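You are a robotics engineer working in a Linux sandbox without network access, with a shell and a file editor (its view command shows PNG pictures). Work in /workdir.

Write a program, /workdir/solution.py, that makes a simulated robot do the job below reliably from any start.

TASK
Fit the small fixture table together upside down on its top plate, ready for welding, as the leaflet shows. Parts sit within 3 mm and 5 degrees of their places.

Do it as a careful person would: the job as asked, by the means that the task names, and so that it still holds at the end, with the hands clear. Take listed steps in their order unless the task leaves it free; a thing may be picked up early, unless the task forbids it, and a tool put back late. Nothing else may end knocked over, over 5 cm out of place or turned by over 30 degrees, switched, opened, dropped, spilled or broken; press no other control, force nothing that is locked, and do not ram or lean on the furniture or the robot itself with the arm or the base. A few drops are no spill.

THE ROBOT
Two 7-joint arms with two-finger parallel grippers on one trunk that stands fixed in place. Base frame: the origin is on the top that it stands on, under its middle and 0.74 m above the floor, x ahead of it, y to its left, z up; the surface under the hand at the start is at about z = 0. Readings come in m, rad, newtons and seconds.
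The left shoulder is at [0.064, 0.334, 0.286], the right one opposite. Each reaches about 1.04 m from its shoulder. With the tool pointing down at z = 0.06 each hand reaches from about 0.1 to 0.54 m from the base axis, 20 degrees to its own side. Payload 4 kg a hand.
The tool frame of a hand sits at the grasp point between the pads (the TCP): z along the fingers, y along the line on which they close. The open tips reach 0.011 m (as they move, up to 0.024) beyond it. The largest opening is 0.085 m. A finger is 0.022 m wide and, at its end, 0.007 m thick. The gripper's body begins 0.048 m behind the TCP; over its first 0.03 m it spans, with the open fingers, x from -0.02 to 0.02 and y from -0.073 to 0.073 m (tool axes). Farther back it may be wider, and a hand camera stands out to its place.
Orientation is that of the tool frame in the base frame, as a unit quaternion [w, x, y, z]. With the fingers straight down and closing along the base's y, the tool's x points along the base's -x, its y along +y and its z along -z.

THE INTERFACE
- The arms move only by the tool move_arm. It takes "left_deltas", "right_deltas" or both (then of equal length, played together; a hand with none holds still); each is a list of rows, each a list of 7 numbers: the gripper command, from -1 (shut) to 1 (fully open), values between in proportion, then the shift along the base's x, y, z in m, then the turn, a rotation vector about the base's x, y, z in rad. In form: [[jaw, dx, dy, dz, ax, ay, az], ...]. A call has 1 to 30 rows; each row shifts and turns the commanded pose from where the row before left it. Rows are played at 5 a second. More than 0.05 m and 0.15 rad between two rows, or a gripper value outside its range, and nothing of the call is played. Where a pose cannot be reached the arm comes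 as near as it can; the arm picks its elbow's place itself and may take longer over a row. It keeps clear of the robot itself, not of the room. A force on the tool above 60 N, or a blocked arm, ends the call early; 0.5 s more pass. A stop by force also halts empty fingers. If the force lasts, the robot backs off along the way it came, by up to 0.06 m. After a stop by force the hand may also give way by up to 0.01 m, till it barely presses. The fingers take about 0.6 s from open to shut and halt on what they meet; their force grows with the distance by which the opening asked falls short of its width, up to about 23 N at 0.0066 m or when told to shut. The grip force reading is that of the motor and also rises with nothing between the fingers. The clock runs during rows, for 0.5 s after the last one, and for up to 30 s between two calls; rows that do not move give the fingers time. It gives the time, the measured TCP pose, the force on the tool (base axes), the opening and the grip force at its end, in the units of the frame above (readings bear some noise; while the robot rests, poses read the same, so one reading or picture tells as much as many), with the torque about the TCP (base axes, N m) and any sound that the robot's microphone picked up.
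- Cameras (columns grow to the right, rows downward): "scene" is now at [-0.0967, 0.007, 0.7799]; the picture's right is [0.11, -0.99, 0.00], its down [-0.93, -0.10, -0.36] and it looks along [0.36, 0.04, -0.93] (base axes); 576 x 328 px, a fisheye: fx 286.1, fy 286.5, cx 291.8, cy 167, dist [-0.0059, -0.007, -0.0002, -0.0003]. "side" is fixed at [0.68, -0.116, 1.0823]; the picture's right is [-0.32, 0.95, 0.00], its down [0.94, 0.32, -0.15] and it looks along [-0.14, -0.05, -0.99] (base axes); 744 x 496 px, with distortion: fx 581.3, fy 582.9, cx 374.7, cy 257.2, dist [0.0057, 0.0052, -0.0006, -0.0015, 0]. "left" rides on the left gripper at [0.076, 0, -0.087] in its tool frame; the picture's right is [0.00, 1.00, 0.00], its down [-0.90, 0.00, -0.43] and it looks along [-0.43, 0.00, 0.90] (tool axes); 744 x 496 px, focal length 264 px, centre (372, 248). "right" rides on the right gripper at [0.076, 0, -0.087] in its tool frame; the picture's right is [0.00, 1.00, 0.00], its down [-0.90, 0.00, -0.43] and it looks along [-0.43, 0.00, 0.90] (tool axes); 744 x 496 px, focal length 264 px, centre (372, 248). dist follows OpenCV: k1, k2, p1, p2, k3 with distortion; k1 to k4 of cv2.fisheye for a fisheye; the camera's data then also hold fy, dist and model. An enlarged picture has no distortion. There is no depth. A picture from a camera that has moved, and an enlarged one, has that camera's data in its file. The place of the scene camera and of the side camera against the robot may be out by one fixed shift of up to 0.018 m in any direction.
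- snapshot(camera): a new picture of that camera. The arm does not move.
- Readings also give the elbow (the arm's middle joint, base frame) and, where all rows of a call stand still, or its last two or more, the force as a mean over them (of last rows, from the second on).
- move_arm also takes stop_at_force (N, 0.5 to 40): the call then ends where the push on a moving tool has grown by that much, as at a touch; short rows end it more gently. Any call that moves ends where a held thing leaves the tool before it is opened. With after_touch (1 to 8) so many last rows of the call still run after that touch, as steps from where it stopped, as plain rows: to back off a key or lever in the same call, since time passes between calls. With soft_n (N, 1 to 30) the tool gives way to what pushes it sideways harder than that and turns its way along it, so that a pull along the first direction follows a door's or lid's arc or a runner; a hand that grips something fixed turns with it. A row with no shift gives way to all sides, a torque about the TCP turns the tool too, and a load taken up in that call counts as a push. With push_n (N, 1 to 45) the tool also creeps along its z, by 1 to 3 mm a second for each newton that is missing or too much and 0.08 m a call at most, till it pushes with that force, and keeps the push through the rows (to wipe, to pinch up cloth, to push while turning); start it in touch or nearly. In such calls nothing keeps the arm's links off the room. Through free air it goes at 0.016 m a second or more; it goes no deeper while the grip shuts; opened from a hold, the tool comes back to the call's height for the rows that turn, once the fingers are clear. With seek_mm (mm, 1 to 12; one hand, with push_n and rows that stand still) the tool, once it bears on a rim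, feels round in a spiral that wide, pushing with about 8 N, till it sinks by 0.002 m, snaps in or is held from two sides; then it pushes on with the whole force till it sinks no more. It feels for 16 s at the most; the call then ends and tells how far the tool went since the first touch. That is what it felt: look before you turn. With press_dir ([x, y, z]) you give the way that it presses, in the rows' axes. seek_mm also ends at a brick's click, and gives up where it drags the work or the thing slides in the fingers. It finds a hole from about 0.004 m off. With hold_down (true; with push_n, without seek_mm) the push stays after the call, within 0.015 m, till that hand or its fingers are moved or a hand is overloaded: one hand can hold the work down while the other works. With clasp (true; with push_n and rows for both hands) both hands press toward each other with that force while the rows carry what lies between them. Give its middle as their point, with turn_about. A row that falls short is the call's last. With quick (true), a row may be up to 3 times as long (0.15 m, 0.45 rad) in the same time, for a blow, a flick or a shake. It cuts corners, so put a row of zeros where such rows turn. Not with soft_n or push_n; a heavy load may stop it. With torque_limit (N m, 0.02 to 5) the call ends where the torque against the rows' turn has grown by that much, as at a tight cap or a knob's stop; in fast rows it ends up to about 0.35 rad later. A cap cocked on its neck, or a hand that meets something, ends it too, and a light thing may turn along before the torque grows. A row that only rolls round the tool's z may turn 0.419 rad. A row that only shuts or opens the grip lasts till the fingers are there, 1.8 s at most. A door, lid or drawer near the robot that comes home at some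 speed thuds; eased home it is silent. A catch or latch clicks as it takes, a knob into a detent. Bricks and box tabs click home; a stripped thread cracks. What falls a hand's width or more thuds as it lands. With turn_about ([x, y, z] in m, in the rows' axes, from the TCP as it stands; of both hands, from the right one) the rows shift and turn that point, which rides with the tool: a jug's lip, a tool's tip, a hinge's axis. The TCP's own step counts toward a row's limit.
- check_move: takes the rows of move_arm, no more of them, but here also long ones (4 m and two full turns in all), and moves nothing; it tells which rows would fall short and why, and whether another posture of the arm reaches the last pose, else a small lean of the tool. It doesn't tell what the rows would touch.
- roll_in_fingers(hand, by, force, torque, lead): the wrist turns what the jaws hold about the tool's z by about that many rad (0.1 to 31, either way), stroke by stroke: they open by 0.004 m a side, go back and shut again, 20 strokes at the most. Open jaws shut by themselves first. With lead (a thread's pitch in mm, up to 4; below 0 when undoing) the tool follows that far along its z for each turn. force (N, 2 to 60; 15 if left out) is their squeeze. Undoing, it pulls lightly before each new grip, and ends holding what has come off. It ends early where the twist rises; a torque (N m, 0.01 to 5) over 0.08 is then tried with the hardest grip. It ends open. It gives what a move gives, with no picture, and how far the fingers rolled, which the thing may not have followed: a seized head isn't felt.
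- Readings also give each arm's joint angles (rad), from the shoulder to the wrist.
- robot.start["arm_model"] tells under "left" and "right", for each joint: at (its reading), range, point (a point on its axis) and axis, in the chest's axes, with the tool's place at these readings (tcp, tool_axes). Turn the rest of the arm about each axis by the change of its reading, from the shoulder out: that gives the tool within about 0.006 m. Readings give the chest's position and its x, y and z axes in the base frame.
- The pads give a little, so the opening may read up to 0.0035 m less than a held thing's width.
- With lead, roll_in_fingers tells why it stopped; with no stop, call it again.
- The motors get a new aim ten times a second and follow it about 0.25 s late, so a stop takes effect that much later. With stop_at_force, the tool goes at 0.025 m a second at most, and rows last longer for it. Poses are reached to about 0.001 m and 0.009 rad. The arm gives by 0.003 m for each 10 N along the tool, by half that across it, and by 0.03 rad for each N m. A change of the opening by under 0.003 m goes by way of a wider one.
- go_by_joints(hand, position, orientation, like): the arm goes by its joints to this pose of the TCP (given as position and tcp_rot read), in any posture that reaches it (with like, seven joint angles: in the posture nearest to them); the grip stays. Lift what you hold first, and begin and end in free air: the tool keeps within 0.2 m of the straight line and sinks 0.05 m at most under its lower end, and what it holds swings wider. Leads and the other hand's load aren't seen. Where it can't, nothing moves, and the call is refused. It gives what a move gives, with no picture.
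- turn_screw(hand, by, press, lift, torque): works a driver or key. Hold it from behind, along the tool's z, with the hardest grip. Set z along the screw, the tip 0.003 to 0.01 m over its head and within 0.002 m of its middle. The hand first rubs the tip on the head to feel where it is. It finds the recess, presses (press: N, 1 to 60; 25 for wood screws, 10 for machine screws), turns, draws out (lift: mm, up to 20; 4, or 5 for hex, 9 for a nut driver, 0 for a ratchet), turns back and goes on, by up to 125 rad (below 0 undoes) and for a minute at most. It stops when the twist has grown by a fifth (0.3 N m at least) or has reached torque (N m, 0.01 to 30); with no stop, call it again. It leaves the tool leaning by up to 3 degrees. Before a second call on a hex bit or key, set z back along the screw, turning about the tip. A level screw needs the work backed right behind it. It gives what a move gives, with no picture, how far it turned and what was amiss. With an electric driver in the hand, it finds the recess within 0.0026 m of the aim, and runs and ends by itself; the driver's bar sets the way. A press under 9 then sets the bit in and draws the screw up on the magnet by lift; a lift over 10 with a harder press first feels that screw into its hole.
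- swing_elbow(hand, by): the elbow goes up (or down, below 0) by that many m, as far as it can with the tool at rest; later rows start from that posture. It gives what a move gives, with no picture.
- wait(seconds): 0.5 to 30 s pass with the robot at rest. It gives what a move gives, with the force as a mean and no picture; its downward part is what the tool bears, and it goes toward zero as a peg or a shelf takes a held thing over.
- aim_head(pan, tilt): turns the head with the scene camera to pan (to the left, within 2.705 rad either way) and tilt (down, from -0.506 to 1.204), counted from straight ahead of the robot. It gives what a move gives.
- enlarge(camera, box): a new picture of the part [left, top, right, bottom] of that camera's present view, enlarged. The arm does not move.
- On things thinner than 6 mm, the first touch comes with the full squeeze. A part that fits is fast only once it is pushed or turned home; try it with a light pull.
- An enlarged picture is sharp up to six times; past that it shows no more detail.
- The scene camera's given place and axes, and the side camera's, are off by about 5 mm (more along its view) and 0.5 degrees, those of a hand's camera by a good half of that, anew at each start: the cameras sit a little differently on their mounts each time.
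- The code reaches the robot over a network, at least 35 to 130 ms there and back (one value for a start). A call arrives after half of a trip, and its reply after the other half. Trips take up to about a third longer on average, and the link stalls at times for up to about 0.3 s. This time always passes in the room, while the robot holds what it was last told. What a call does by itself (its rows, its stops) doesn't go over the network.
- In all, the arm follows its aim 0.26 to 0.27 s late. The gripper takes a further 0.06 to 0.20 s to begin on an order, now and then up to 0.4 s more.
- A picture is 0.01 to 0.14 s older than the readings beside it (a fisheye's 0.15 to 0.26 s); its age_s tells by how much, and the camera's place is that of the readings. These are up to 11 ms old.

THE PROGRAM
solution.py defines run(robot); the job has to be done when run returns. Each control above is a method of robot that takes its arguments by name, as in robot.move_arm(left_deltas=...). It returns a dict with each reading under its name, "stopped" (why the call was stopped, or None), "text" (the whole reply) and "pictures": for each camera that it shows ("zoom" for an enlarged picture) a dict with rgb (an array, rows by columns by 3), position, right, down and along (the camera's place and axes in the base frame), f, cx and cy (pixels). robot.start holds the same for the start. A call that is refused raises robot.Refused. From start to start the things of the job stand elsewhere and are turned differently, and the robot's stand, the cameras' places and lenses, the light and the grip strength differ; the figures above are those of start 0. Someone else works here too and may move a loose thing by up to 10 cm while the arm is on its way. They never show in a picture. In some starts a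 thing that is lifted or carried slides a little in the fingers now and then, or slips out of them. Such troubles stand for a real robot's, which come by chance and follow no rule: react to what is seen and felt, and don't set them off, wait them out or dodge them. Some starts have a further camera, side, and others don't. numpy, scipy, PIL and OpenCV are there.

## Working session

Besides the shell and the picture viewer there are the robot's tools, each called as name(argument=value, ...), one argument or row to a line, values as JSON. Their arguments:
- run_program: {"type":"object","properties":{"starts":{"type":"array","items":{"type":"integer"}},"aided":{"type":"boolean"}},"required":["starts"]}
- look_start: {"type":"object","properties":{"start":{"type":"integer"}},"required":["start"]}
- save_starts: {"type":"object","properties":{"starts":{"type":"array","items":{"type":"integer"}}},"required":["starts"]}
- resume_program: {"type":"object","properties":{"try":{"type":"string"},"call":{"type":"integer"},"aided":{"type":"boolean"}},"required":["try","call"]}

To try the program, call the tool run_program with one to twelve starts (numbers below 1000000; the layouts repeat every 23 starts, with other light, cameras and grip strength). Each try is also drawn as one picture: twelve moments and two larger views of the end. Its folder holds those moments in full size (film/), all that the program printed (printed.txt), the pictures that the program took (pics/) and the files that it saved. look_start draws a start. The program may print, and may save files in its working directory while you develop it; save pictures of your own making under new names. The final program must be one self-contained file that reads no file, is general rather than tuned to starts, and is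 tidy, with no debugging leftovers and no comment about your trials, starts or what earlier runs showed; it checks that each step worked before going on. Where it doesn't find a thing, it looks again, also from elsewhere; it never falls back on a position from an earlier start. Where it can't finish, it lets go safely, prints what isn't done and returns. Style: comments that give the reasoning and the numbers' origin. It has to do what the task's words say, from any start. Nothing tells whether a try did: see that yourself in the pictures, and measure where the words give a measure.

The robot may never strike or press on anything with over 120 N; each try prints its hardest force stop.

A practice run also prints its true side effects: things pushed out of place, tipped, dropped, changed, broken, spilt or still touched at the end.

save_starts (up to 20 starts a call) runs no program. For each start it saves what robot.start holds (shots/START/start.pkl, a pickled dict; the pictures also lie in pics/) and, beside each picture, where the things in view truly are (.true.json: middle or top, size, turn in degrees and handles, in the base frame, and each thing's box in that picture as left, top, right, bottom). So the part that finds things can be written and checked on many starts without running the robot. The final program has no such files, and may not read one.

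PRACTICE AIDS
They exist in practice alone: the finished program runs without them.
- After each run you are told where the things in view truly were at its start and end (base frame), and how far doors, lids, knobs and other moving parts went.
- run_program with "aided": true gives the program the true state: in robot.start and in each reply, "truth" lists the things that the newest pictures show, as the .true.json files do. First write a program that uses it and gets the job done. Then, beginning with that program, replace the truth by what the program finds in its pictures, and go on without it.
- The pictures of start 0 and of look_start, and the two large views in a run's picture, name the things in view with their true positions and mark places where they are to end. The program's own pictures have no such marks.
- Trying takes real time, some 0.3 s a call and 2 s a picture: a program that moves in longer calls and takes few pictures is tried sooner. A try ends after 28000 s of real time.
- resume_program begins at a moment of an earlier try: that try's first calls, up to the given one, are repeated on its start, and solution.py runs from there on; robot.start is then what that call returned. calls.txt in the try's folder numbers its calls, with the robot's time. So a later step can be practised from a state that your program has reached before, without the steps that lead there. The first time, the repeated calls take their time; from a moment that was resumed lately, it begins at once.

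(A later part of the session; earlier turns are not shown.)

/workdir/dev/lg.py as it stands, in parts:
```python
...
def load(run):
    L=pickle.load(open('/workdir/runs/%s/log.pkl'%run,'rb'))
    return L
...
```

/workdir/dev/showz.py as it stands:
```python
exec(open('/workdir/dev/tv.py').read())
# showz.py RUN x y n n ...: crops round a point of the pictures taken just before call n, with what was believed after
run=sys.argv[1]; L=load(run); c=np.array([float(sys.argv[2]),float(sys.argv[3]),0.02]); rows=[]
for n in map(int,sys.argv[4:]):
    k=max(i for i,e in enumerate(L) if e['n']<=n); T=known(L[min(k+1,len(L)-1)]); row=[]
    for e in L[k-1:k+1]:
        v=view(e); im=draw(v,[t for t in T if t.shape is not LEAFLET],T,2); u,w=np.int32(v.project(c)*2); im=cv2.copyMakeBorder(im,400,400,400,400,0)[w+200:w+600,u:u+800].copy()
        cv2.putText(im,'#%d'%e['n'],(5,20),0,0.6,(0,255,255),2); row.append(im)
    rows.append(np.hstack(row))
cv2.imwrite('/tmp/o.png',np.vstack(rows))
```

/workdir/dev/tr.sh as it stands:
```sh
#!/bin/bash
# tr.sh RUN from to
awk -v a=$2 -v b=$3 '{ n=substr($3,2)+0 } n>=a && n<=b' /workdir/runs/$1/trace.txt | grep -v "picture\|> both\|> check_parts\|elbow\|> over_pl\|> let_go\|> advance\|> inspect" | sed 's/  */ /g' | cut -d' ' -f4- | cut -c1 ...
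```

```bash
cd /workdir && dev/tr.sh 027_start34 40 480 200 | grep "next_plan\|< note\|< pick\|HOOK\|! adv\|< inspect False" | cut -c1-200
```

```text
#44 < pick True vs truth [-0.1 -0.6 0.8] yaw -0.5 tilt 0.2/0
#45 HOOK leg f 16/18
#46 ! advance Dropped() [([0.552, 0.328, 0.058], -179.0, 0), ([0.239, 0.303, 0.058], 13.0, 0)]
#59 < note leg frame@(0.5518 0.3273 0.0577 y1.1 t0) loose
#59 < next_plan PLAN long rib@(0.6824 0.1748 0.0231 y90.1 t0) [top cost 0.00 tool-tilt 0 roll 0] goal (0.4501 0.0781 0.0210 y-0.0 t0) cpu 0.3
#68 < pick True vs truth [-0.1 0.1 -0.1] yaw 0.3 tilt 0.0/0
#69 HOOK long 2/27
#70 ! advance Dropped() [([0.817, 0.175, 0.024], -90.0, 0), ([0.772, 0.175, 0.024], -90.0, 0), ([0.727, 0.175, 0.024], -90.0, 0), ([0.7, 0.174, 0.02], -89.0, 90)]
#83 < note long rib@(0.7002 0.1739 0.0200 y90.7 t90) loose
#83 < next_plan PLAN long rib@(0.7002 0.1739 0.0200 y90.7 t90) [face cost 0.00 tool-tilt 0 roll -90] goal (0.6822 0.1736 0.0200 y-89.3 t90) cpu 2.1
#100 < next_plan PLAN long rib@(0.7273 0.1747 0.0233 y90.3 t0) [top cost 0.40 tool-tilt 2 roll -2] goal (0.4498 0.0781 0.0210 y0.0 t0) cpu 0.5
#112 < pick False None
#112 < next_plan PLAN long rib@(0.7274 0.1747 0.0237 y90.4 t0) [top cost 0.30 tool-tilt 2 roll -2] goal (0.4498 0.0781 0.0210 y0.0 t0) cpu 0.4
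#124 < pick False None
#124 < next_plan PLAN long rib@(0.7719 0.1748 0.0233 y90.0 t2) [top cost 0.50 tool-tilt 3 roll 3] goal (0.4498 0.0781 0.0210 y0.0 t0) cpu 0.6
#134 < pick True vs truth [ 0.7 -0.3 -0.6] yaw 0.2 tilt 2.9/3
#169 HOOK long 2/5
#170 ! advance Dropped() [([0.817, 0.175, 0.024], -90.0, 0), ([0.456, 0.099, 0.007], 2.0, 90), ([0.727, 0.175, 0.024], -90.0, 0), ([0.695, 0.173, 0.02], -90.0, 90)]
#183 < note long rib@(0.4555 0.0991 0.0071 y2.0 t90) loose
#199 < note long rib@(0.6955 0.1730 0.0200 y90.0 t90) loose
#199 < next_plan PLAN long rib@(0.4555 0.0991 0.0071 y2.0 t90) [side cost 0.00 tool-tilt 0 roll -90] goal (0.4498 0.1347 0.0071 y-180.0 t90) cpu 0.4
#213 < pick True vs truth [-0.5 0.2 -0.4] yaw 0.1 tilt 90.1/90
#218 < next_plan PLAN long rib@(0.6955 0.1730 0.0200 y90.0 t90) [face cost 0.00 tool-tilt 0 roll -90] goal (0.6815 0.1730 0.0200 y-90.0 t90) cpu 3.3
#235 < next_plan PLAN long rib@(0.8174 0.1749 0.0232 y90.1 t0) [top cost 2.20 tool-tilt 21 roll -7] goal (0.4498 0.0782 0.0211 y0.0 t0) cpu 0.8
#244 < pick True vs truth [-0. -0.2 -0.9] yaw -0.1 tilt 7.2/7
#283 < note long rib@(0.6956 0.1731 0.0200 y90.0 t90) loose
#283 < next_plan PLAN long rib@(0.6956 0.1731 0.0200 y90.0 t90) [face cost 0.00 tool-tilt 0 roll -90] goal (0.6816 0.1731 0.0200 y-90.0 t90) cpu 2.1
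#300 < next_plan PLAN long rib@(0.4498 0.1347 0.0071 y-180.0 t90) [face cost 0.00 tool-tilt 0 roll -90] goal (0.4498 0.1007 0.0071 y-180.0 t90) cpu 3.0
#320 < next_plan PLAN long rib@(0.4498 0.1007 0.0071 y-180.0 t90) [face cost 0.00 tool-tilt 0 roll -90] goal (0.4498 0.1267 0.0071 y-180.0 t90) cpu 2.9
#340 < note long rib@(0.4504 0.1365 0.0069 y0.5 t90) loose
#356 < note long rib@(0.6956 0.1731 0.0200 y90.1 t90) loose
#356 < inspect False cpu 26.0
#356 < next_plan PLAN long rib@(0.4504 0.1365 0.0069 y0.5 t90) [face cost 0.00 tool-tilt 0 roll -90] goal (0.4507 0.1025 0.0069 y-179.5 t90) cpu 10.6
#375 < next_plan PLAN long rib@(0.4507 0.1025 0.0069 y-179.5 t90) [face cost 0.00 tool-tilt 0 roll -90] goal (0.4505 0.1265 0.0069 y-179.5 t90) cpu 2.6
#395 < note long rib@(0.4505 0.1361 0.0070 y0.3 t90) loose
#395 < inspect False cpu 13.4
#395 < next_plan None cpu 10.3
#407 < note long rib@(0.6954 0.1732 0.0200 y90.0 t90) loose
#420 < note long rib@(0.4507 0.1361 0.0069 y0.3 t90) loose
#420 < next_plan PLAN long rib@(0.6954 0.1732 0.0200 y90.0 t90) [face cost 0.00 tool-tilt 0 roll -90] goal (0.6814 0.1732 0.0200 y-90.0 t90) cpu 2.0
#437 < next_plan PLAN long rib@(0.7274 0.1748 0.0238 y90.4 t1) [top cost 0.00 tool-tilt 0 roll 0] goal (0.4499 0.1910 0.0209 y0.0 t0) cpu 0.8
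#449 < pick False None
#449 < next_plan PLAN long rib@(0.7274 0.1748 0.0237 y90.4 t0) [top cost 0.00 tool-tilt 0 roll 0] goal (0.4499 0.1910 0.0209 y0.0 t0) cpu 0.7
#461 < pick False None
#461 < next_plan PLAN long rib@(0.6814 0.1732 0.0200 y-90.0 t90) [face cost 0.00 tool-tilt 0 roll -90] goal (0.6475 0.1052 0.0200 y-90.0 t90) cpu 2.9
```

```bash
cd /workdir && dev/tr.sh 027_start34 83 113 200 | grep -v "rest error" | cut -c1-200; dev/tr.sh 027_start34 218 235 200 | grep -v "rest error"
```

```text
#83 < lie_of 0.91 long rib@(0.7002 0.1739 0.0200 y90.7 t90) vs truth [ 0.2 0.2 -0. ] yaw -0.3 tilt 90.0/90 cpu 15.8
#83 < note long rib@(0.7002 0.1739 0.0200 y90.7 t90) loose
#83 < add_fallen long rib@(0.7002 0.1739 0.0200 y90.7 t90) cpu 16.3
#83 < next_plan PLAN long rib@(0.7002 0.1739 0.0200 y90.7 t90) [face cost 0.00 tool-tilt 0 roll -90] goal (0.6822 0.1736 0.0200 y-89.3 t90) cpu 2.1
#91 < measure 0.94 long rib@(0.7725 0.1747 0.0234 y90.0 t0) vs truth [ 0.3 0.5 -0.6] yaw 0.0 tilt 0.1/0 0.93 0.97 0.86
#91 < measure 0.83 long rib@(0.7273 0.1747 0.0233 y90.3 t0) vs truth [ 0.3 0.3 -0.7] yaw 0.3 tilt 0.1/0 0.83 0.86 0.77
#91 < measure 0.99 leg frame@(0.5516 0.3273 0.0575 y1.1 t0) vs truth [ 0.4 0.7 -0.5] yaw 0.1 tilt 0.2/0 0.98 1.00 0.97
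#91 < measure_anew True long rib@(0.7004 0.1740 0.0200 y90.7 t90) vs truth [ 0. 0.4 -0. ] yaw -0.3 tilt 90.0/90
#91 < inspect True 
#91 > drag long rib@(0.7004 0.1740 0.0200 y90.7 t90) [face cost 0.00 tool-tilt 0 roll -90] (0.6822 0.1736 0.0200 y-89.3 t90)
#94 move ['stop_at_force'] pos-aim [0.6 0.8 7.3] z 42.8 F [ 0.1 -0.6 0.5] o 49.9 stopped in row 12 (left hand): the force 
#95 move ['push_n'] pos-aim [-0. -0.1 -0.1] z 42.7 F [-2.9 1. 8.3] o 50.5 
#96 move ['push_n'] pos-aim [ 8.3 -0.4 -0.1] z 42.6 F [ 7.6 0.9 14.6] o 51.9 
#97 move ['push_n'] pos-aim [ 8.5 -1.1 -0.4] z 42.2 F [ 7.4 0.5 12.9] o 51.9 
#98 move ['push_n'] pos-aim [ 0.5 -0.7 0. ] z 42.2 F [-4.9 2. 15.3] o 51.9 
#99 move [] pos-aim [ -0.7 -0.4 -42.3] z 44.9 F [0.2 0.2 0.8] o 50.0 stopped in row 3 (left hand): the held t ['stopped in row 3 (left hand): the held thing left the tool; the commanded pose is now th
#100 < next_plan PLAN long rib@(0.7273 0.1747 0.0233 y90.3 t0) [top cost 0.40 tool-tilt 2 roll -2] goal (0.4498 0.0781 0.0210 y0.0 t0) cpu 0.5
#108 < measure 0.81 long rib@(0.7721 0.1748 0.0235 y90.0 t1) vs truth [ 0.2 0.1 -0.5] yaw 0.0 tilt 1.2/0 0.81 0.81 0.80
#108 < measure 0.00 long rib@(0.6821 0.1730 0.0173 y-90.0 t77) vs truth [ -0. -12.9 -2.7] yaw 0.0 tilt 77.5/90 0.18 0.09 0.29
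#108 < measure_anew True long rib@(0.7274 0.1747 0.0237 y90.4 t0) vs truth [ 0.3 0.4 -0.3] yaw 0.4 tilt 0.2/0
#108 < inspect True cpu 6.2
#108 > pick long rib@(0.7274 0.1747 0.0237 y90.4 t0) [top cost 0.30 tool-tilt 2 roll -2]
#111 move ['stop_at_force'] pos-aim [1.1 1.6 9. ] z 45.6 F [-0.2 0.4 0.6] o 20.8 stopped in row 9 (left hand): the force 
#112 < pick False None
#112 < next_plan PLAN long rib@(0.7274 0.1747 0.0237 y90.4 t0) [top cost 0.30 tool-tilt 2 roll -2] goal (0.4498 0.0781 0.0210 y0.0 t0) cpu 0.4
#218 < next_plan PLAN long rib@(0.6955 0.1730 0.0200 y90.0 t90) [face cost 0.00 tool-tilt 0 roll -90] goal (0.6815 0.1730 0.0200 y-90.0 t90) cpu 3.3
#226 < measure 0.82 long rib@(0.7274 0.1748 0.0233 y90.3 t1) vs truth [ 0.2 0.4 -0.7] yaw 0.3 tilt 0.5/0 0.82 0.84 0.80
#226 < measure 0.98 leg frame@(0.5515 0.3277 0.0574 y1.1 t0) vs truth [ 0.5 0.3 -0.6] yaw 0.1 tilt 0.3/0 0.98 0.98 0.97
#226 < measure_anew True long rib@(0.6954 0.1731 0.0200 y90.0 t90) vs truth [-0.1 0.4 -0. ] yaw 0.0 tilt 90.0/90
#226 < inspect True 
#226 > drag long rib@(0.6954 0.1731 0.0200 y90.0 t90) [face cost 0.00 tool-tilt 0 roll -90] (0.6815 0.1730 0.0200 y-90.0 t90)
#229 move ['stop_at_force'] pos-aim [ 1.5 -1.4 7.2] z 42.7 F [-0.7 0.3 1. ] o 50.3 stopped in row 11 (left hand): the force 
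#230 move ['push_n'] pos-aim [ 0.1 -0.3 -0.2] z 42.5 F [-3.5 0.4 7. ] o 50.7 
#231 move ['push_n'] pos-aim [ 8.9 0.1 -0.1] z 42.4 F [ 8. -1.6 14.9] o 51.9 
#232 move ['push_n'] pos-aim [ 8.8 0.4 -0.3] z 42.1 F [ 6.1 -0.6 14. ] o 52.3 
#233 move ['push_n'] pos-aim [ 0.6 -0.8 0.1] z 42.2 F [-5.1 0.8 16.2] o 51.6 
#234 move [] pos-aim [ 1. 0. -38.8] z 48.4 F [0.8 0.6 2.2] o 49.5 stopped in row 3 (left hand): the held t ['stopped in row 3 (left hand): the held thing left the tool; the commanded pose is now the '
#235 < next_plan PLAN long rib@(0.8174 0.1749 0.0232 y90.1 t0) [top cost 2.20 tool-tilt 21 roll -7] goal (0.4498 0.0782 0.0211 y0.0 t0) cpu 0.8
```

```bash
cd /workdir && python dev/showz.py 027_start34 0.70 0.174 91 227
```

```text
(no output)
```

View /tmp/o.png

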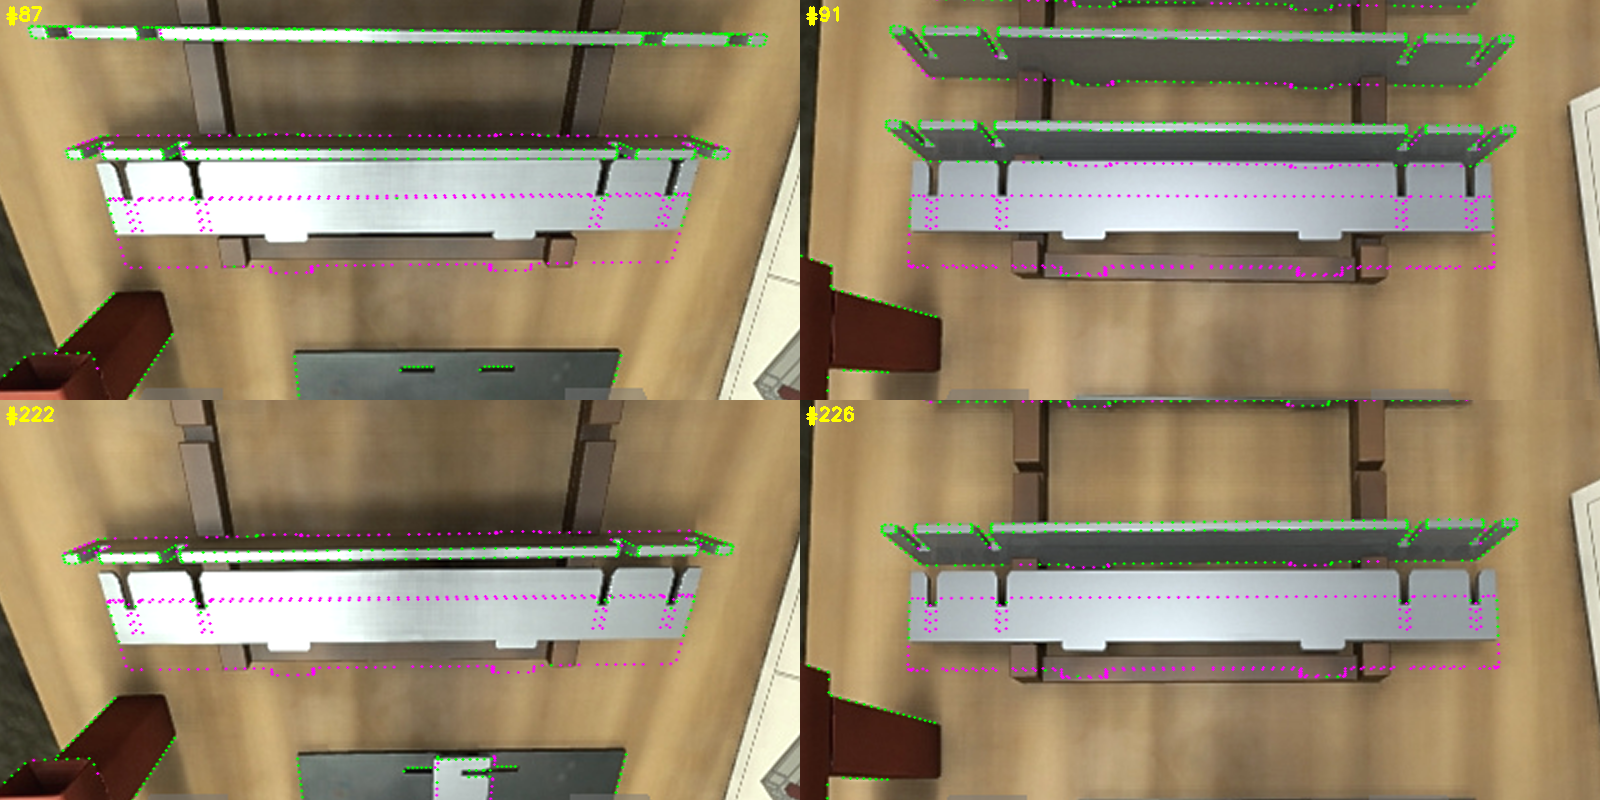

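```bash
cd /workdir && cat > /tmp/a.py <<'E'
import pickle,sys,numpy as np
run=sys.argv[1]; H=pickle.load(open('/workdir/runs/%s/hist.pkl'%run,'rb')); last=None
for n,(name,stack,r) in enumerate(H,1):
    if r.get('truth'):
        f=sorted([(t['centre'],t['yaw'],t['tilt']) for t in r['truth'] if 'frame' in t['name']])
        if f!=last: print(n,name,'/'.join(stack[-3:]),f); last=f
    t=r.get('text','')
    for l in t.split('\n'):
        if 'thud' in l or 'heard' in l or 'sound' in l: print('   ',n,'/'.join(stack[-3:]),l[:120], np.round(r['left_position'],3))
E
python /tmp/a.py 027_start27 | tail -40 | cut -c1-200; echo; python /tmp/a.py 027_start31 | tail -25 | cut -c1-200
```

```text
1 move_arm survey [([0.226, 0.281, 0.058], 174.0, 0), ([0.503, 0.317, 0.058], 178.0, 0)]
244 move_arm assemble/advance/pick [([0.226, 0.281, 0.058], 174.0, 0), ([0.503, 0.316, 0.061], 178.0, 0)]
246 move_arm advance/set_down/skim [([0.226, 0.281, 0.058], 174.0, 0), ([0.655, 0.316, 0.062], 180.0, 1)]
247 move_arm assemble/advance/set_down [([0.226, 0.281, 0.058], 174.0, 0), ([0.654, 0.316, 0.058], 180.0, 0)]
340 move_arm assemble/advance/pick [([0.226, 0.281, 0.058], 174.0, 0), ([0.654, 0.317, 0.058], 180.0, 1)]
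341 move_arm assemble/advance/pick [([0.226, 0.281, 0.058], 174.0, 0), ([0.653, 0.317, 0.061], 180.0, 1)]
342 check_move advance/set_down/skim [([0.226, 0.281, 0.058], 174.0, 0), ([0.654, 0.317, 0.061], 180.0, 1)]
343 move_arm advance/set_down/skim [([0.226, 0.281, 0.058], 174.0, 0), ([0.754, 0.318, 0.064], 180.0, 0)]
344 move_arm assemble/advance/set_down [([0.226, 0.281, 0.058], 174.0, 0), ([0.755, 0.318, 0.058], 180.0, 0)]
386 move_arm assemble/advance/pick [([0.226, 0.281, 0.058], 174.0, 0), ([0.755, 0.317, 0.058], 180.0, 0)]
387 move_arm assemble/advance/pick [([0.226, 0.281, 0.058], 174.0, 0), ([0.755, 0.318, 0.058], 180.0, 0)]
421 move_arm advance/seat/travel [([0.226, 0.281, 0.058], 174.0, 0), ([0.722, 0.702, -0.725], -164.0, 90)]
    421 advance/seat/travel heard: thud, thud, thud, thud [0.459 0.23  0.124]

1 move_arm survey [([0.361, 0.29, 0.058], -172.0, 0), ([0.47, 0.356, 0.058], 178.0, 0)]
44 move_arm assemble/advance/pick [([0.361, 0.29, 0.061], -172.0, 0), ([0.47, 0.356, 0.058], 178.0, 0)]
46 move_arm advance/set_down/travel [([0.47, 0.356, 0.058], 178.0, 0), ([0.617, -0.009, 0.095], -180.0, 0)]
47 move_arm assemble/advance/set_down [([0.47, 0.356, 0.058], 178.0, 0), ([0.616, -0.01, 0.058], -180.0, 0)]
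379 move_arm advance/set_down/travel [([0.448, 0.645, -0.725], -142.0, 90), ([0.616, -0.01, 0.058], -180.0, 0)]
    379 advance/set_down/travel heard: thud, thud, thud [0.348 0.29  0.153]
```

```bash
cd /workdir && dev/tr.sh 027_start27 402 423 200 | grep -v "rest error" | cut -c1-200; echo; dev/tr.sh 027_start31 363 386 200 | grep -v "rest error"
```

```text
#402 < lie_of 0.94 long rib@(0.7618 0.1662 0.0200 y90.8 t90) vs truth [-0.2 -0.2 -0. ] yaw -0.2 tilt 90.0/90 cpu 11.1
#402 < note long rib@(0.7618 0.1662 0.0200 y90.8 t90) loose
#402 < add_fallen long rib@(0.7618 0.1662 0.0200 y90.8 t90) cpu 11.6
#402 < next_plan PLAN long rib@(0.7618 0.1662 0.0200 y90.8 t90) [top cost 7.00 tool-tilt 50 roll 50] goal (0.4501 0.2270 0.0207 y0.0 t0) cpu 0.0
#410 < measure 0.98 leg frame@(0.7552 0.3179 0.0574 y-0.2 t0) vs truth [-0.2 0.1 -0.6] yaw -0.2 tilt 0.0/0 0.98 0.98 0.99
#410 < measure_anew True long rib@(0.7614 0.1660 0.0200 y90.8 t90) vs truth [ 0. -0.6 -0. ] yaw -0.2 tilt 90.0/90
#410 < inspect True 
#410 > pick long rib@(0.7614 0.1660 0.0200 y90.8 t90) [top cost 7.00 tool-tilt 50 roll 50]
#413 move ['stop_at_force'] pos-aim [-1.3 0. 1. ] z 34.2 F [-0.5 -0.5 -1. ] o 29.8 
#419 < pick True vs truth [ -0.5 -10.6 8.6] yaw -0.1 tilt 49.7/50
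#419 > seat (0.0000 0.0920 0.0185 y-0.0 t0) False
#421 move [] pos-aim [ 1.5 2.8 -0.2] z 124.3 F [-0.1 -0.6 -4.3] o 4.0 ['heard: thud, thud, thud, thud']
#423 < track_plate True 0.90 0.82 0.96 plate@(0.4503 0.1350 0.0023 y0.0 t0) vs truth [-0.3 0. -0.7] yaw 0.0 tilt 0.0/0
#423 > grip_anew (0.0000 0.0920 0.0185 y-0.0 t0)

#363 < measure 0.97 leg frame@(0.4699 0.3559 0.0573 y177.7 t0) vs truth [ 0.1 0.1 -0.7] yaw -0.3 tilt 0.1/0 0.98 0.97 0.99
#363 < measure 0.54 long rib@(0.4499 0.1961 0.0140 y0.1 t19) vs truth [-0.1 -1.9 -6. ] yaw 0.1 tilt 19.0/23 0.55 0.52 0.58
#363 < measure_anew True long rib@(0.4968 0.2034 0.0405 y92.4 t88) vs truth [ 0.4 0.2 -1.5] yaw 0.4 tilt 88.5/90
#363 < inspect True 
#363 < next_plan PLAN long rib@(0.4968 0.2034 0.0405 y92.4 t88) [side cost 1.20 tool-tilt 2 roll 88] goal (0.3168 0.2934 0.0020 y0.0 t90) cpu 1.3
#371 < measure 0.97 leg frame@(0.4700 0.3558 0.0573 y177.7 t0) vs truth [-0. 0.2 -0.7] yaw -0.3 tilt 0.1/0 0.97 0.97 0.98
#371 < measure 0.57 long rib@(0.4514 0.1969 0.0202 y0.0 t16) vs truth [ 1.4 -1.1 0.2] yaw 0.0 tilt 15.9/23 0.55 0.62 0.46
#371 < measure_anew True long rib@(0.4970 0.2033 0.0406 y92.4 t88) vs truth [ 0.3 0. -1.4] yaw 0.4 tilt 88.5/90
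#371 < inspect True 
#371 > pick long rib@(0.4970 0.2033 0.0406 y92.4 t88) [side cost 1.20 tool-tilt 2 roll 88]
#374 move ['stop_at_force'] pos-aim [-0.3 0.1 0.1] z 54.5 F [0.1 0.7 0.3] o 43.9 
#377 < pick True vs truth [ 0.5 -0.8 -0.9] yaw 0.3 tilt 88.5/90
#377 > set_down (0.3168 0.2934 0.0020 y0.0 t90) 0.04
#378 HOOK long 16/22
#379 move [] pos-aim [ 1.7 -1.9 100.7] z 152.6 F [-0.3 -0.1 -3. ] o 36.0 ['heard: thud, thud, thud']
#380 move [] pos-aim [ 1.3 -0.9 103.1] z 433.1 F [ 0.3 0.3 -2.5] o 36.0 
#381 by joints [ 0.1 -0. 0. 1.8 -0. 1.4 -0.1] 
#384 move ['stop_at_force'] pos-aim [ 1.1 -0.3 10. ] z 22.9 F [ 0.1 -1.2 0.5] o 35.7 stopped in row 8 (left hand): the force 
#386 < next_plan PLAN long rib@(0.4500 0.1986 0.0196 y0.1 t23) [top cost 2.00 tool-tilt 11 roll -11] goal (0.4500 0.1915 0.0209 y0.0 t0) cpu 0.1
```

```bash
cd /workdir && python dev/brief.py 027 | grep -E "start(18|29|16|35|36|26) " | fold -w 220
```

```text
027_start16 | 0#35 aside skimT | 0#49 HOOK long  11/27#59 !!drop#60 LOST#61 fallenl | 0#73 anew w2 | 1#117 w1 | 2#146 w1 | 3#176 HOOK long  9/15#186 !!drop#187 LOST#188 fallenl doubt doubt | 1#208 aside skimT NOPLAN#222 
LOST#222 fallenl LOST#234 fallenl | 1#247 aside | 1#265 LOST#273 fallenl doubt doubt moved#293 | 0#293 aside | 0#312 anew HOOK long  2/5#343 !!drop#344 LOST#345 fallenl | 0#357 anew w6 | 1#405 aside | 1#424 anew !!drop#4
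54 LOST#455 fallenl | 1#467 aside skimT | 1#481 aside | 1#501 w2 | 3#532 aside | 3#551 anew w1 | 4#598 w0 | 5#626 w0 | 6#654 w2 | 7#684 w0 | 8#713 HOOK leg f 8/19#723 !!drop#724 LOST#725 fallenl | 8#737 aside | 8#755 w0 
| 9#783 w0 END t1108.8 cpu173
027_start18 | 0#35 aside skimT | 0#49 w0 | 1#77 w0 | 2#105 HOOK long  11/16#115 !!drop#116 LOST#117 fallenl doubt doubt | 0#137 !!drop#150 LOST#151 fallenl doubt doubt doubt | 0#180 aside !!drop#197 LOST#198 fallenl | 0#
210 aside HOOK long  5/10#225 JOINTS#228 | 0#233 anew caught w13 | 1#295 anew w0 | 2#336 aside | 2#355 anew w3 | 3#403 w0 | 4#441 w1 | 5#470 w0 | 6#498 w1 | 7#528 HOOK short 6/15#538 !!drop#539 LOST#540 fallens | 7#552 D
RAG#560 | 7#569 | 7#577 DRAG#585 | 7#593 | 7#601 DRAG#609 | 7#617 | 7#625 DRAG#633 | 7#641 | 7#649 DRAG#657 | 7#665 NOPLAN#673 LOST#673 fallens | 7#686 DRAG#694 | 7#702 | 7#710 DRAG#718 | 7#726 | 7#734 DRAG#742 | 7#752 D
RAG#760 | 7#768 | 7#776 DRAG#784 | 7#793 | 7#801 DRAG#809 | 7#817 | 7#825 DRAG#833 | 7#841 DRAG#849 | 7#858 | 7#866 DRAG#875 | 7#883 | 7#891 DRAG#899 | 7#907 | 7#915 DRAG#924 | 7#933 NOPLAN#941 LOST#941 fallens | 7#954 N
OPLAN#963 LOST#963 fallens NOPLAN#976 LOST#976 fallens | 7#989 aside | 7#1008 anew w0 | 8#1054 w2 | 9#1086 HOOK leg f 16/18#1096 !!drop#1097 LOST#1098 fallenl doubt doubt | 9#1128 noview#1133 aside | 9#1145 aside | 8#116
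5 w0 | 9#1193 w9F anew w1 END t1717.9 cpu286
027_start26 | 0#35 aside skimT | 0#49 w1 | 1#78 w2 | 2#109 w1 | 3#138 w0 | 4#166 w0 | 5#194 w0 | 6#222 w0 | 7#251 HOOK short 9/15#261 !!drop#262 LOST#263 fallens | 7#276 anew HOOK short 2/5#303 !!drop#304 LOST#305 fallen
s | 7#318 anew w0 | 8#360 HOOK leg f 16/27#371 !!drop#372 LOST#373 fallenl | 8#412 aside SHORT#426 HOOK leg f 7/13#426 MOVED leaflet [0.477, -0.129, 0.133] [0.477, -0.133, 0.133] 177.0 177.0#427 JOINTS#428 !!drop#428 LOS
T#429 fallenl | 8#494 aside | 8#512 w0 | 9#541 w0 END t829.0 cpu146
027_start29 | 0#35 w1 | 1#64 w0 | 2#92 w1 | 3#121 HOOK long  11/15#131 !!drop#132 LOST#133 fallenl doubt doubt | 1#178 LOST#186 fallenl moved#222 | 1#222 aside skimT | 1#240 LOST#249 fallenl moved#293 | 1#293 LOST#301 fa
llenl moved#345 | 1#345 LOST#353 fallenl moved#365 | 1#365 aside skimT | 1#379 aside | 1#399 anew w0 | 3#440 aside | 3#459 anew !!drop#491 LOST#492 fallenl | 3#504 anew w1 | 4#546 w0 | 5#574 w0 | 6#602 HOOK short 5/7#612
 !!drop#613 LOST#614 fallens | 6#626 DRAG#634 | 6#643 BLOCKED#656 | 6#656 aside | 6#676 anew w0 | 7#722 caught w9 | 8#763 HOOK leg f 10/18#773 !!drop#774 LOST#775 fallenl | 8#788 HOOK leg f 5/12#802 !!drop#803 LOST#804 f
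allenl | 8#817 aside SHORT#831 REFUSED go_by_joints it found no way there; nothing moved#832 JOINTS#833 REFUSED go_by_joints it found no way there; nothing moved#833 REFUSED go_by_joints it found no way there; nothing mo
ved#833 JOINTS#834 JOINTS#835 JOINTS#836 JOINTS#837 | 8#842 w0 | 9#870 w9F anew w6 END t1358.7 cpu344
027_start35 JOINTS#9 | 0#37 aside skimT | 0#51 HOOK long  6/28#61 !!drop#62 LOST#63 fallenl | 0#75 aside HOOK long  15/17#90 | 0#94 HOOK long  4/15#105 !!drop#106 LOST#107 fallenl | 0#119 anew w2 | 1#162 aside !!drop#178
 LOST#179 JOINTS#183 fallenl | 1#195 aside | 1#215 anew w1 | 2#263 w0 | 3#292 SHORT#293 JOINTS#295 w0 | 4#324 w0 | 5#352 w2 | 6#382 w1 | 7#412 w1 | 8#441 w0 | 9#469 HOOK leg f 7/16#479 !!drop#480 LOST#481 fallenl | 9#495
 aside SHORT#510 REFUSED go_by_joints it found no way there; nothing moved#511 JOINTS#512 REFUSED go_by_joints it found no way there; nothing moved#512 JOINTS#513 JOINTS#514 JOINTS#515 | 9#520 w0 END t751.9 cpu105
027_start36 | 0#35 aside skimF HOOK leg f 13/15#45 | 0#49 w0 | 1#77 w0 | 2#105 HOOK long  5/21#115 !!drop#116 LOST#117 fallenl | 2#129 anew w2 | 3#179 SHORT#180 JOINTS#182 caught w9 | 4#223 w13F anew HOOK short 3/5#272 !
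!drop#273 LOST#274 fallens | 5#286 w9F anew w0 | 6#344 w0 | 7#372 w0 | 8#400 w0 | 9#428 HOOK leg f 8/15#438 !!drop#439 LOST#440 fallenl | 9#452 aside | 9#470 w0 END t684.2 cpu79
```

```bash
cd /workdir && dev/tr.sh 027_start18 540 600 200 | grep -v "rest error" | cut -c1-200; dev/tr.sh 027_start18 900 1010 200 | grep "next_plan\|< note"
```

```text
#540 > find_lost [0.333 0.130 0.170]
#544 < track_plate True 0.81 0.78 0.85 plate@(0.4499 0.1352 0.0027 y0.1 t0) vs truth [ 0.1 -0.2 -0.3] yaw 0.1 tilt 0.0/0
#544 > add_fallen short rib . [0.333 0.130 0.000]
#544 < rough_poses x1 
#552 < lie_of 0.99 short rib@(0.2591 0.1368 0.0020 y91.1 t90) vs truth [ 0.2 0.1 -0. ] yaw 0.1 tilt 90.0/90 cpu 6.1
#552 < note short rib@(0.2591 0.1368 0.0020 y91.1 t90) loose
#552 < add_fallen short rib@(0.2591 0.1368 0.0020 y91.1 t90) cpu 6.6
#552 < next_plan PLAN short rib@(0.2591 0.1368 0.0020 y91.1 t90) [face cost 0.00 tool-tilt 0 roll -90] goal (0.2687 0.1570 0.0020 y-88.9 t90) cpu 1.8
#560 < measure_anew True short rib@(0.2592 0.1369 0.0020 y91.0 t90) vs truth [ 0.1 0.2 -0. ] yaw 0.0 tilt 90.0/90
#560 < inspect True 
#560 > drag short rib@(0.2592 0.1369 0.0020 y91.0 t90) [face cost 0.00 tool-tilt 0 roll -90] (0.2687 0.1570 0.0020 y-88.9 t90)
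#563 move ['stop_at_force'] pos-aim [-0.6 0.4 7.5] z 25.0 F [-1.3 0.3 2.8] o 49.9 stopped in row 11 (left hand): the force 
#564 move ['push_n'] pos-aim [-0. -0.3 -0.2] z 24.8 F [-1.3 1. 12.9] o 50.5 
#565 move ['push_n'] pos-aim [ 0.4 -0.7 -0.2] z 24.6 F [-0.5 0.7 14.6] o 50.9 
#566 move ['push_n'] pos-aim [ 0.8 -1.1 0. ] z 24.6 F [ 0.2 -1.2 12.8] o 50.5 
#567 move ['push_n'] pos-aim [-0. -0.2 0. ] z 24.6 F [-0.8 -0.7 15.6] o 51.3 
#568 move [] pos-aim [ 1.2 0.2 -37.5] z 32.1 F [-0.2 0.1 0. ] o 50.0 stopped in row 3 (left hand): the held t ['stopped in row 3 (left hand): the held thing left the tool; the commanded pose is now th
#569 < next_plan PLAN short rib@(0.2687 0.1570 0.0020 y-88.9 t90) [side cost 1.20 tool-tilt 0 roll -90] goal (0.7503 0.1750 0.0200 y90.0 t90) cpu 0.2
#577 < measure_anew True short rib@(0.2710 0.1546 0.0020 y-88.6 t90) vs truth [ 0.4 -0.1 -0. ] yaw 0.4 tilt 90.0/90
#577 < inspect True 
#577 < next_plan PLAN short rib@(0.2710 0.1546 0.0020 y-88.6 t90) [face cost 0.00 tool-tilt 0 roll -90] goal (0.2670 0.1545 0.0020 y-88.6 t90) cpu 1.5
#585 < measure_anew True short rib@(0.2710 0.1545 0.0020 y-88.7 t90) vs truth [ 0.5 -0. -0. ] yaw 0.3 tilt 90.0/90
#585 < inspect True 
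#585 > drag short rib@(0.2710 0.1545 0.0020 y-88.7 t90) [face cost 0.00 tool-tilt 0 roll -90] (0.2670 0.1545 0.0020 y-88.6 t90)
#588 move ['stop_at_force'] pos-aim [-0.6 0.1 7.5] z 25.0 F [-0.2 0.6 2.2] o 49.8 stopped in row 11 (left hand): the force 
#589 move ['push_n'] pos-aim [ 0.3 -0.8 -0.5] z 24.5 F [-3.8 0.2 13.9] o 51.0 
#590 move ['push_n'] pos-aim [ 4.4 -1.2 0.2] z 24.7 F [ 5. 2.2 13.1] o 51.0 
#591 move ['push_n'] pos-aim [ 3.8 -1.4 -0.2] z 24.5 F [ 3.3 3. 12.4] o 50.4 
#592 move ['push_n'] pos-aim [ 0.2 -0.6 0.2] z 24.7 F [-2.5 3. 15.7] o 51.3 
#593 < next_plan PLAN short rib@(0.2670 0.1545 0.0020 y-88.6 t90) [side cost 1.20 tool-tilt 0 roll -90] goal (0.7503 0.1750 0.0200 y90.0 t90) cpu 0.2
< next_plan PLAN short rib@(0.2693 0.0966 0.0020 y-89.7 t90) [side cost 1.20 tool-tilt 0 roll -90] goal (0.7503 0.1750 0.0200 y90.0 t90) cpu 0.2
< next_plan PLAN short rib@(0.2758 0.0937 0.0020 y-89.7 t90) [face cost 0.00 tool-tilt 0 roll -90] goal (0.2677 0.1097 0.0020 y-89.7 t90) cpu 2.3
< next_plan PLAN short rib@(0.2677 0.1097 0.0020 y-89.7 t90) [side cost 1.20 tool-tilt 0 roll -90] goal (0.7503 0.1750 0.0200 y90.0 t90) cpu 0.2
< next_plan None cpu 11.4
< note short rib@(0.2661 0.1106 0.0020 y90.7 t90) loose
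< next_plan PLAN short rib@(0.2661 0.1106 0.0020 y90.7 t90) [side cost 1.80 tool-tilt 6 roll -90] goal (0.7503 0.1750 0.0200 y90.0 t90) cpu 0.2
< next_plan None cpu 11.2
< note short rib@(0.2660 0.1106 0.0020 y90.7 t90) loose
< next_plan None cpu 11.2
< note short rib@(0.2660 0.1105 0.0020 y90.6 t90) loose
< next_plan PLAN short rib@(0.2660 0.1105 0.0020 y90.6 t90) [side cost 1.20 tool-tilt 0 roll -90] goal (0.7503 0.1750 0.0200 y90.0 t90) cpu 0.1
< next_plan PLAN short rib@(0.7503 0.1750 0.0200 y90.0 t90) [top cost 7.00 tool-tilt 50 roll 50] goal (0.5872 0.1347 0.0212 y-90.2 t0) cpu 0.0
```

```bash
cd /workdir && dev/tr.sh 027_start29 133 380 200 | grep "next_plan\|< note\|lie_of\|measure_anew\|doubted"; dev/tr.sh 027_start26 420 432 220
```

```text
#146 < lie_of 0.66 long rib@(0.5378 0.2365 0.0179 y16.7 t37) vs truth [-0.2 -1.5 -4.1] yaw -0.3 tilt 36.5/143 cpu 15.9
#154 < lie_of 0.57 long rib@(0.5377 0.2364 0.0179 y16.8 t37) vs truth [-0.1 -1.4 -4.1] yaw -0.2 tilt 37.2/143 cpu 13.8
#162 < lie_of 0 long rib@(0.3750 0.2247 0.0051 y2.2 t148) vs truth [-75. 39.7 -14.9] yaw 2.2 tilt 147.6/22 cpu 11.4
#170 < lie_of 0.39 long rib@(0.6519 0.2686 0.0197 y16.9 t143) vs truth [-118.8 1.1 -2.3] yaw -0.1 tilt 142.9/143 cpu 12.5
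#170 < note long rib@(0.5378 0.2365 0.0179 y16.7 t37) loose
#170 < doubted True long rib@(0.4504 0.1906 0.0208 y0.0 t0) 0.19 0.19 0.20 (0.4479 0.1899 0.0215 y-0.1 t2) vs truth [0.4 5.6 0.8] yaw 0.0 tilt 0.0/22
#178 < doubted True long rib@(0.4504 0.1906 0.0208 y0.0 t0) 0.13 0.11 0.17 (0.4503 0.1895 0.0194 y-0.3 t1) vs truth [0.4 5.6 0.8] yaw 0.0 tilt 0.0/22
#178 < measure_anew True long rib@(0.4506 0.1840 0.0200 y0.0 t20) vs truth [ 0.6 -1. 0. ] yaw 0.0 tilt 20.0/22
#178 < note long rib@(0.4506 0.1840 0.0200 y0.0 t20) loose
#178 < next_plan PLAN long rib@(0.5378 0.2365 0.0179 y16.7 t37) [top cost 5.80 tool-tilt 24 roll 8] goal (0.7730 0.1742 0.0240 y-90.0 t0) cpu 2.2
#186 < measure_anew False long rib@(0.5371 0.2361 0.0187 y16.5 t37) vs truth [ 0.5 -1.3 -3.3] yaw -0.5 tilt 37.5/143
#198 < lie_of 0.46 long rib@(0.5377 0.2396 0.0247 y15.1 t121) vs truth [-1. -4.5 2.7] yaw -1.9 tilt 121.0/143 cpu 15.6
#206 < lie_of 0.15 long rib@(0.4024 0.2246 0.0184 y5.1 t67) vs truth [-47.6 39.6 -1.6] yaw 5.1 tilt 67.4/22 cpu 10.5
#214 < lie_of 0.68 long rib@(0.5390 0.2324 0.0145 y16.7 t22) vs truth [-0.2 2.8 -7.5] yaw -0.3 tilt 21.6/143 cpu 12.9
#222 < lie_of 0.64 long rib@(0.5370 0.2364 0.0182 y16.6 t37) vs truth [ 0.6 -1.6 -3.8] yaw -0.4 tilt 37.0/143 cpu 12.7
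#222 < note long rib@(0.5390 0.2324 0.0145 y16.7 t22) loose
#222 < next_plan PLAN leg frame@(0.5380 0.3185 0.0575 y158.8 t0) [top cost 0.00 tool-tilt 0 roll 0] goal (0.5530 0.3485 0.0575 y-0.1 t0) cpu 0.1
#230 < measure_anew True leg frame@(0.5378 0.3179 0.0577 y158.6 t0) vs truth [-1.1 0.7 -0.3] yaw -0.4 tilt 0.1/0
#240 < next_plan PLAN long rib@(0.5390 0.2324 0.0145 y16.7 t22) [top cost 5.60 tool-tilt 19 roll -7] goal (0.7730 0.1742 0.0240 y90.0 t0) cpu 1.4
#249 < measure_anew False long rib@(0.5480 0.2347 0.0252 y16.7 t5) vs truth [-9.5 3.2 3.2] yaw -0.3 tilt 5.1/141
#261 < lie_of 0.62 long rib@(0.5376 0.2366 0.0178 y16.6 t39) vs truth [-0.1 -1.6 -4.2] yaw -0.4 tilt 38.5/141 cpu 10.8
#269 < lie_of 0.60 long rib@(0.5377 0.2369 0.0174 y16.5 t39) vs truth [-0.2 -1.9 -4.6] yaw -0.5 tilt 38.6/141 cpu 9.6
#277 < lie_of 0.15 long rib@(0.3810 0.2250 0.0152 y3.4 t60) vs truth [-69. 40. -4.8] yaw 3.4 tilt 60.4/22 cpu 8.4
#285 < lie_of 0.67 long rib@(0.5372 0.2367 0.0174 y16.6 t38) vs truth [ 0.3 -1.8 -4.6] yaw -0.4 tilt 38.0/141 cpu 10.0
#293 < lie_of 0.61 long rib@(0.5375 0.2368 0.0180 y16.7 t39) vs truth [-0.1 -1.9 -4. ] yaw -0.3 tilt 38.5/141 cpu 9.4
#293 < note long rib@(0.5372 0.2367 0.0174 y16.6 t38) loose
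#293 < next_plan PLAN long rib@(0.5372 0.2367 0.0174 y16.6 t38) [top cost 5.60 tool-tilt 20 roll 9] goal (0.7730 0.1742 0.0240 y90.0 t0) cpu 0.9
#301 < measure_anew False long rib@(0.5376 0.2367 0.0183 y16.7 t39) vs truth [-0.1 -1.8 -3.7] yaw -0.3 tilt 38.9/141
#313 < lie_of 0.64 long rib@(0.5375 0.2367 0.0179 y16.6 t38) vs truth [-0. -1.8 -4.1] yaw -0.4 tilt 38.2/141 cpu 10.2
#321 < lie_of 0.61 long rib@(0.5371 0.2368 0.0175 y16.6 t38) vs truth [ 0.4 -2. -4.5] yaw -0.4 tilt 38.3/141 cpu 9.6
#329 < lie_of 0.21 long rib@(0.4070 0.2323 0.0167 y-0.5 t19) vs truth [-43. 47.3 -3.3] yaw -0.5 tilt 19.4/22 cpu 8.4
#337 < lie_of 0.67 long rib@(0.5373 0.2370 0.0171 y16.7 t38) vs truth [ 0.1 -2.1 -4.9] yaw -0.3 tilt 38.0/141 cpu 10.3
#345 < lie_of 0.62 long rib@(0.5371 0.2365 0.0179 y16.7 t38) vs truth [ 0.4 -1.7 -4.1] yaw -0.3 tilt 38.3/141 cpu 8.6
#345 < note long rib@(0.5373 0.2370 0.0171 y16.7 t38) loose
#345 < next_plan PLAN long rib@(0.5373 0.2370 0.0171 y16.7 t38) [top cost 5.60 tool-tilt 20 roll 9] goal (0.7730 0.1742 0.0240 y90.0 t0) cpu 0.9
#353 < measure_anew False long rib@(0.5375 0.2364 0.0181 y16.7 t39) vs truth [ 0. -1.5 -3.9] yaw -0.3 tilt 38.7/141
#365 < lie_of 0.83 long rib@(0.5384 0.2344 0.0210 y16.6 t142) vs truth [-0.2 0.7 -1. ] yaw -0.4 tilt 141.9/141 cpu 10.1
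#365 < note long rib@(0.5384 0.2344 0.0210 y16.6 t142) loose
#365 < next_plan PLAN leg frame@(0.5530 0.3485 0.0575 y-0.1 t0) [top cost 0.00 tool-tilt 0 roll 0] goal (0.7180 0.3485 0.0575 y0.0 t0) cpu 0.1
#379 < next_plan PLAN long rib@(0.5384 0.2344 0.0210 y16.6 t142) [side cost 3.20 tool-tilt 40 roll 50] goal (0.4505 0.1343 0.0069 y0.0 t90) cpu 0.9
#420 < measure_anew True leg frame@(0.4293 0.0642 0.0564 y129.1 t90) vs truth [0. 0.4 0.4] yaw 0.1 tilt 90.4/90
#420 < inspect True 
#420 > pick leg frame@(0.4293 0.0642 0.0564 y129.1 t90) [side cost 0.00 tool-tilt 0 roll 90]
#423 move ['stop_at_force'] pos-aim [ 0.5 -2. 0.6] z 66.0 F [ 0.3 0.2 -0.8] o 51.1 
#425 < pick True vs truth [ 0.6 -0.5 0.2] yaw 0.2 tilt 90.0/90
#425 > set_down (0.4744 0.2892 0.0575 y0.1 t0) 0.05
#425 < route legs 5 height 0.177 cpu 1.4
#426 CHECK left hand would fall short: row 24, 25, 26, 27 (row 24: joint 1, 6 at its end (1 is at the shoulder); short by 0.009 m and 0.052 rad; another posture of the arm reaches t
#426 HOOK leg f 7/13
#427 MOVED leaflet [0.477, -0.129, 0.133] [0.477, -0.133, 0.133] 177.0 177.0
#427 move [] pos-aim [ 0.4 -2. -55.2] z 274.8 F [-1. 0. -0.6] o 0.2 ['heard: thud']
#428 by joints [-0.6 0.8 0. 1.7 -1.1 1.9 1. ] 
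#428 ! travel Dropped() 
#428 ! set_down Dropped() 
#428 ! advance Dropped() [([0.423, 0.062, 0.056], -49.0, 90), ([0.321, 0.323, 0.058], 18.0, 0)]
#429 > find_lost [0.475 0.300 0.391]
```

```bash
cd /workdir && cat dev/t_drag.py; python dev/t_drag.py '02[4-7]*' 6 2>&1 | cut -c1-200 | head -70
```

```text
import pickle,glob,sys,numpy as np,re
np.set_printoptions(precision=0,suppress=True,linewidth=200)
for d in sorted(glob.glob('/workdir/runs/'+sys.argv[1])):
    L=open(d+'/trace.txt').read().split('\n'); k=0
    for i,l in enumerate(L):
        if '> drag' in l:
            k+=1
            if k>int(sys.argv[2]): break
            P=[np.array(m.split(),float)*1e3 for m in re.findall(r'\(([-\d. ]+) y',l)]; out=[]
            for m in L[i+1:i+60]:
                if 'push_n' in m:
                    a,F=[np.array(x.split(),float) for x in re.findall(r'\[([-\d. ]+)\]',m)[:2]]; out.append('%.0f/%.0fN%s'%(np.hypot(*a[:2]),np.hypot(*F[:2]),'S' if 'stopped' in m else ''))
                if 'measure_anew' in m and '<' in m:
                    q=np.array(re.findall(r'\(([-\d. ]+) y',m)[0].split(),float)*1e3; u=(P[1]-P[0]); n=np.linalg.norm(u)
                    print(d[-11:],l.split()[2],l.split()[5],P[0],'want %.0f got %.0f'%(n,(q-P[0])@u/n),m.split()[5],*out); break
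Traceback (most recent call last):
  File "/workdir/dev/t_drag.py", line 4, in <module>
    L=open(d+'/trace.txt').read().split('\n'); k=0
      ~~~~^^^^^^^^^^^^^^^^
FileNotFoundError: [Errno 2] No such file or directory: '/workdir/runs/024_start27/trace.txt'
```

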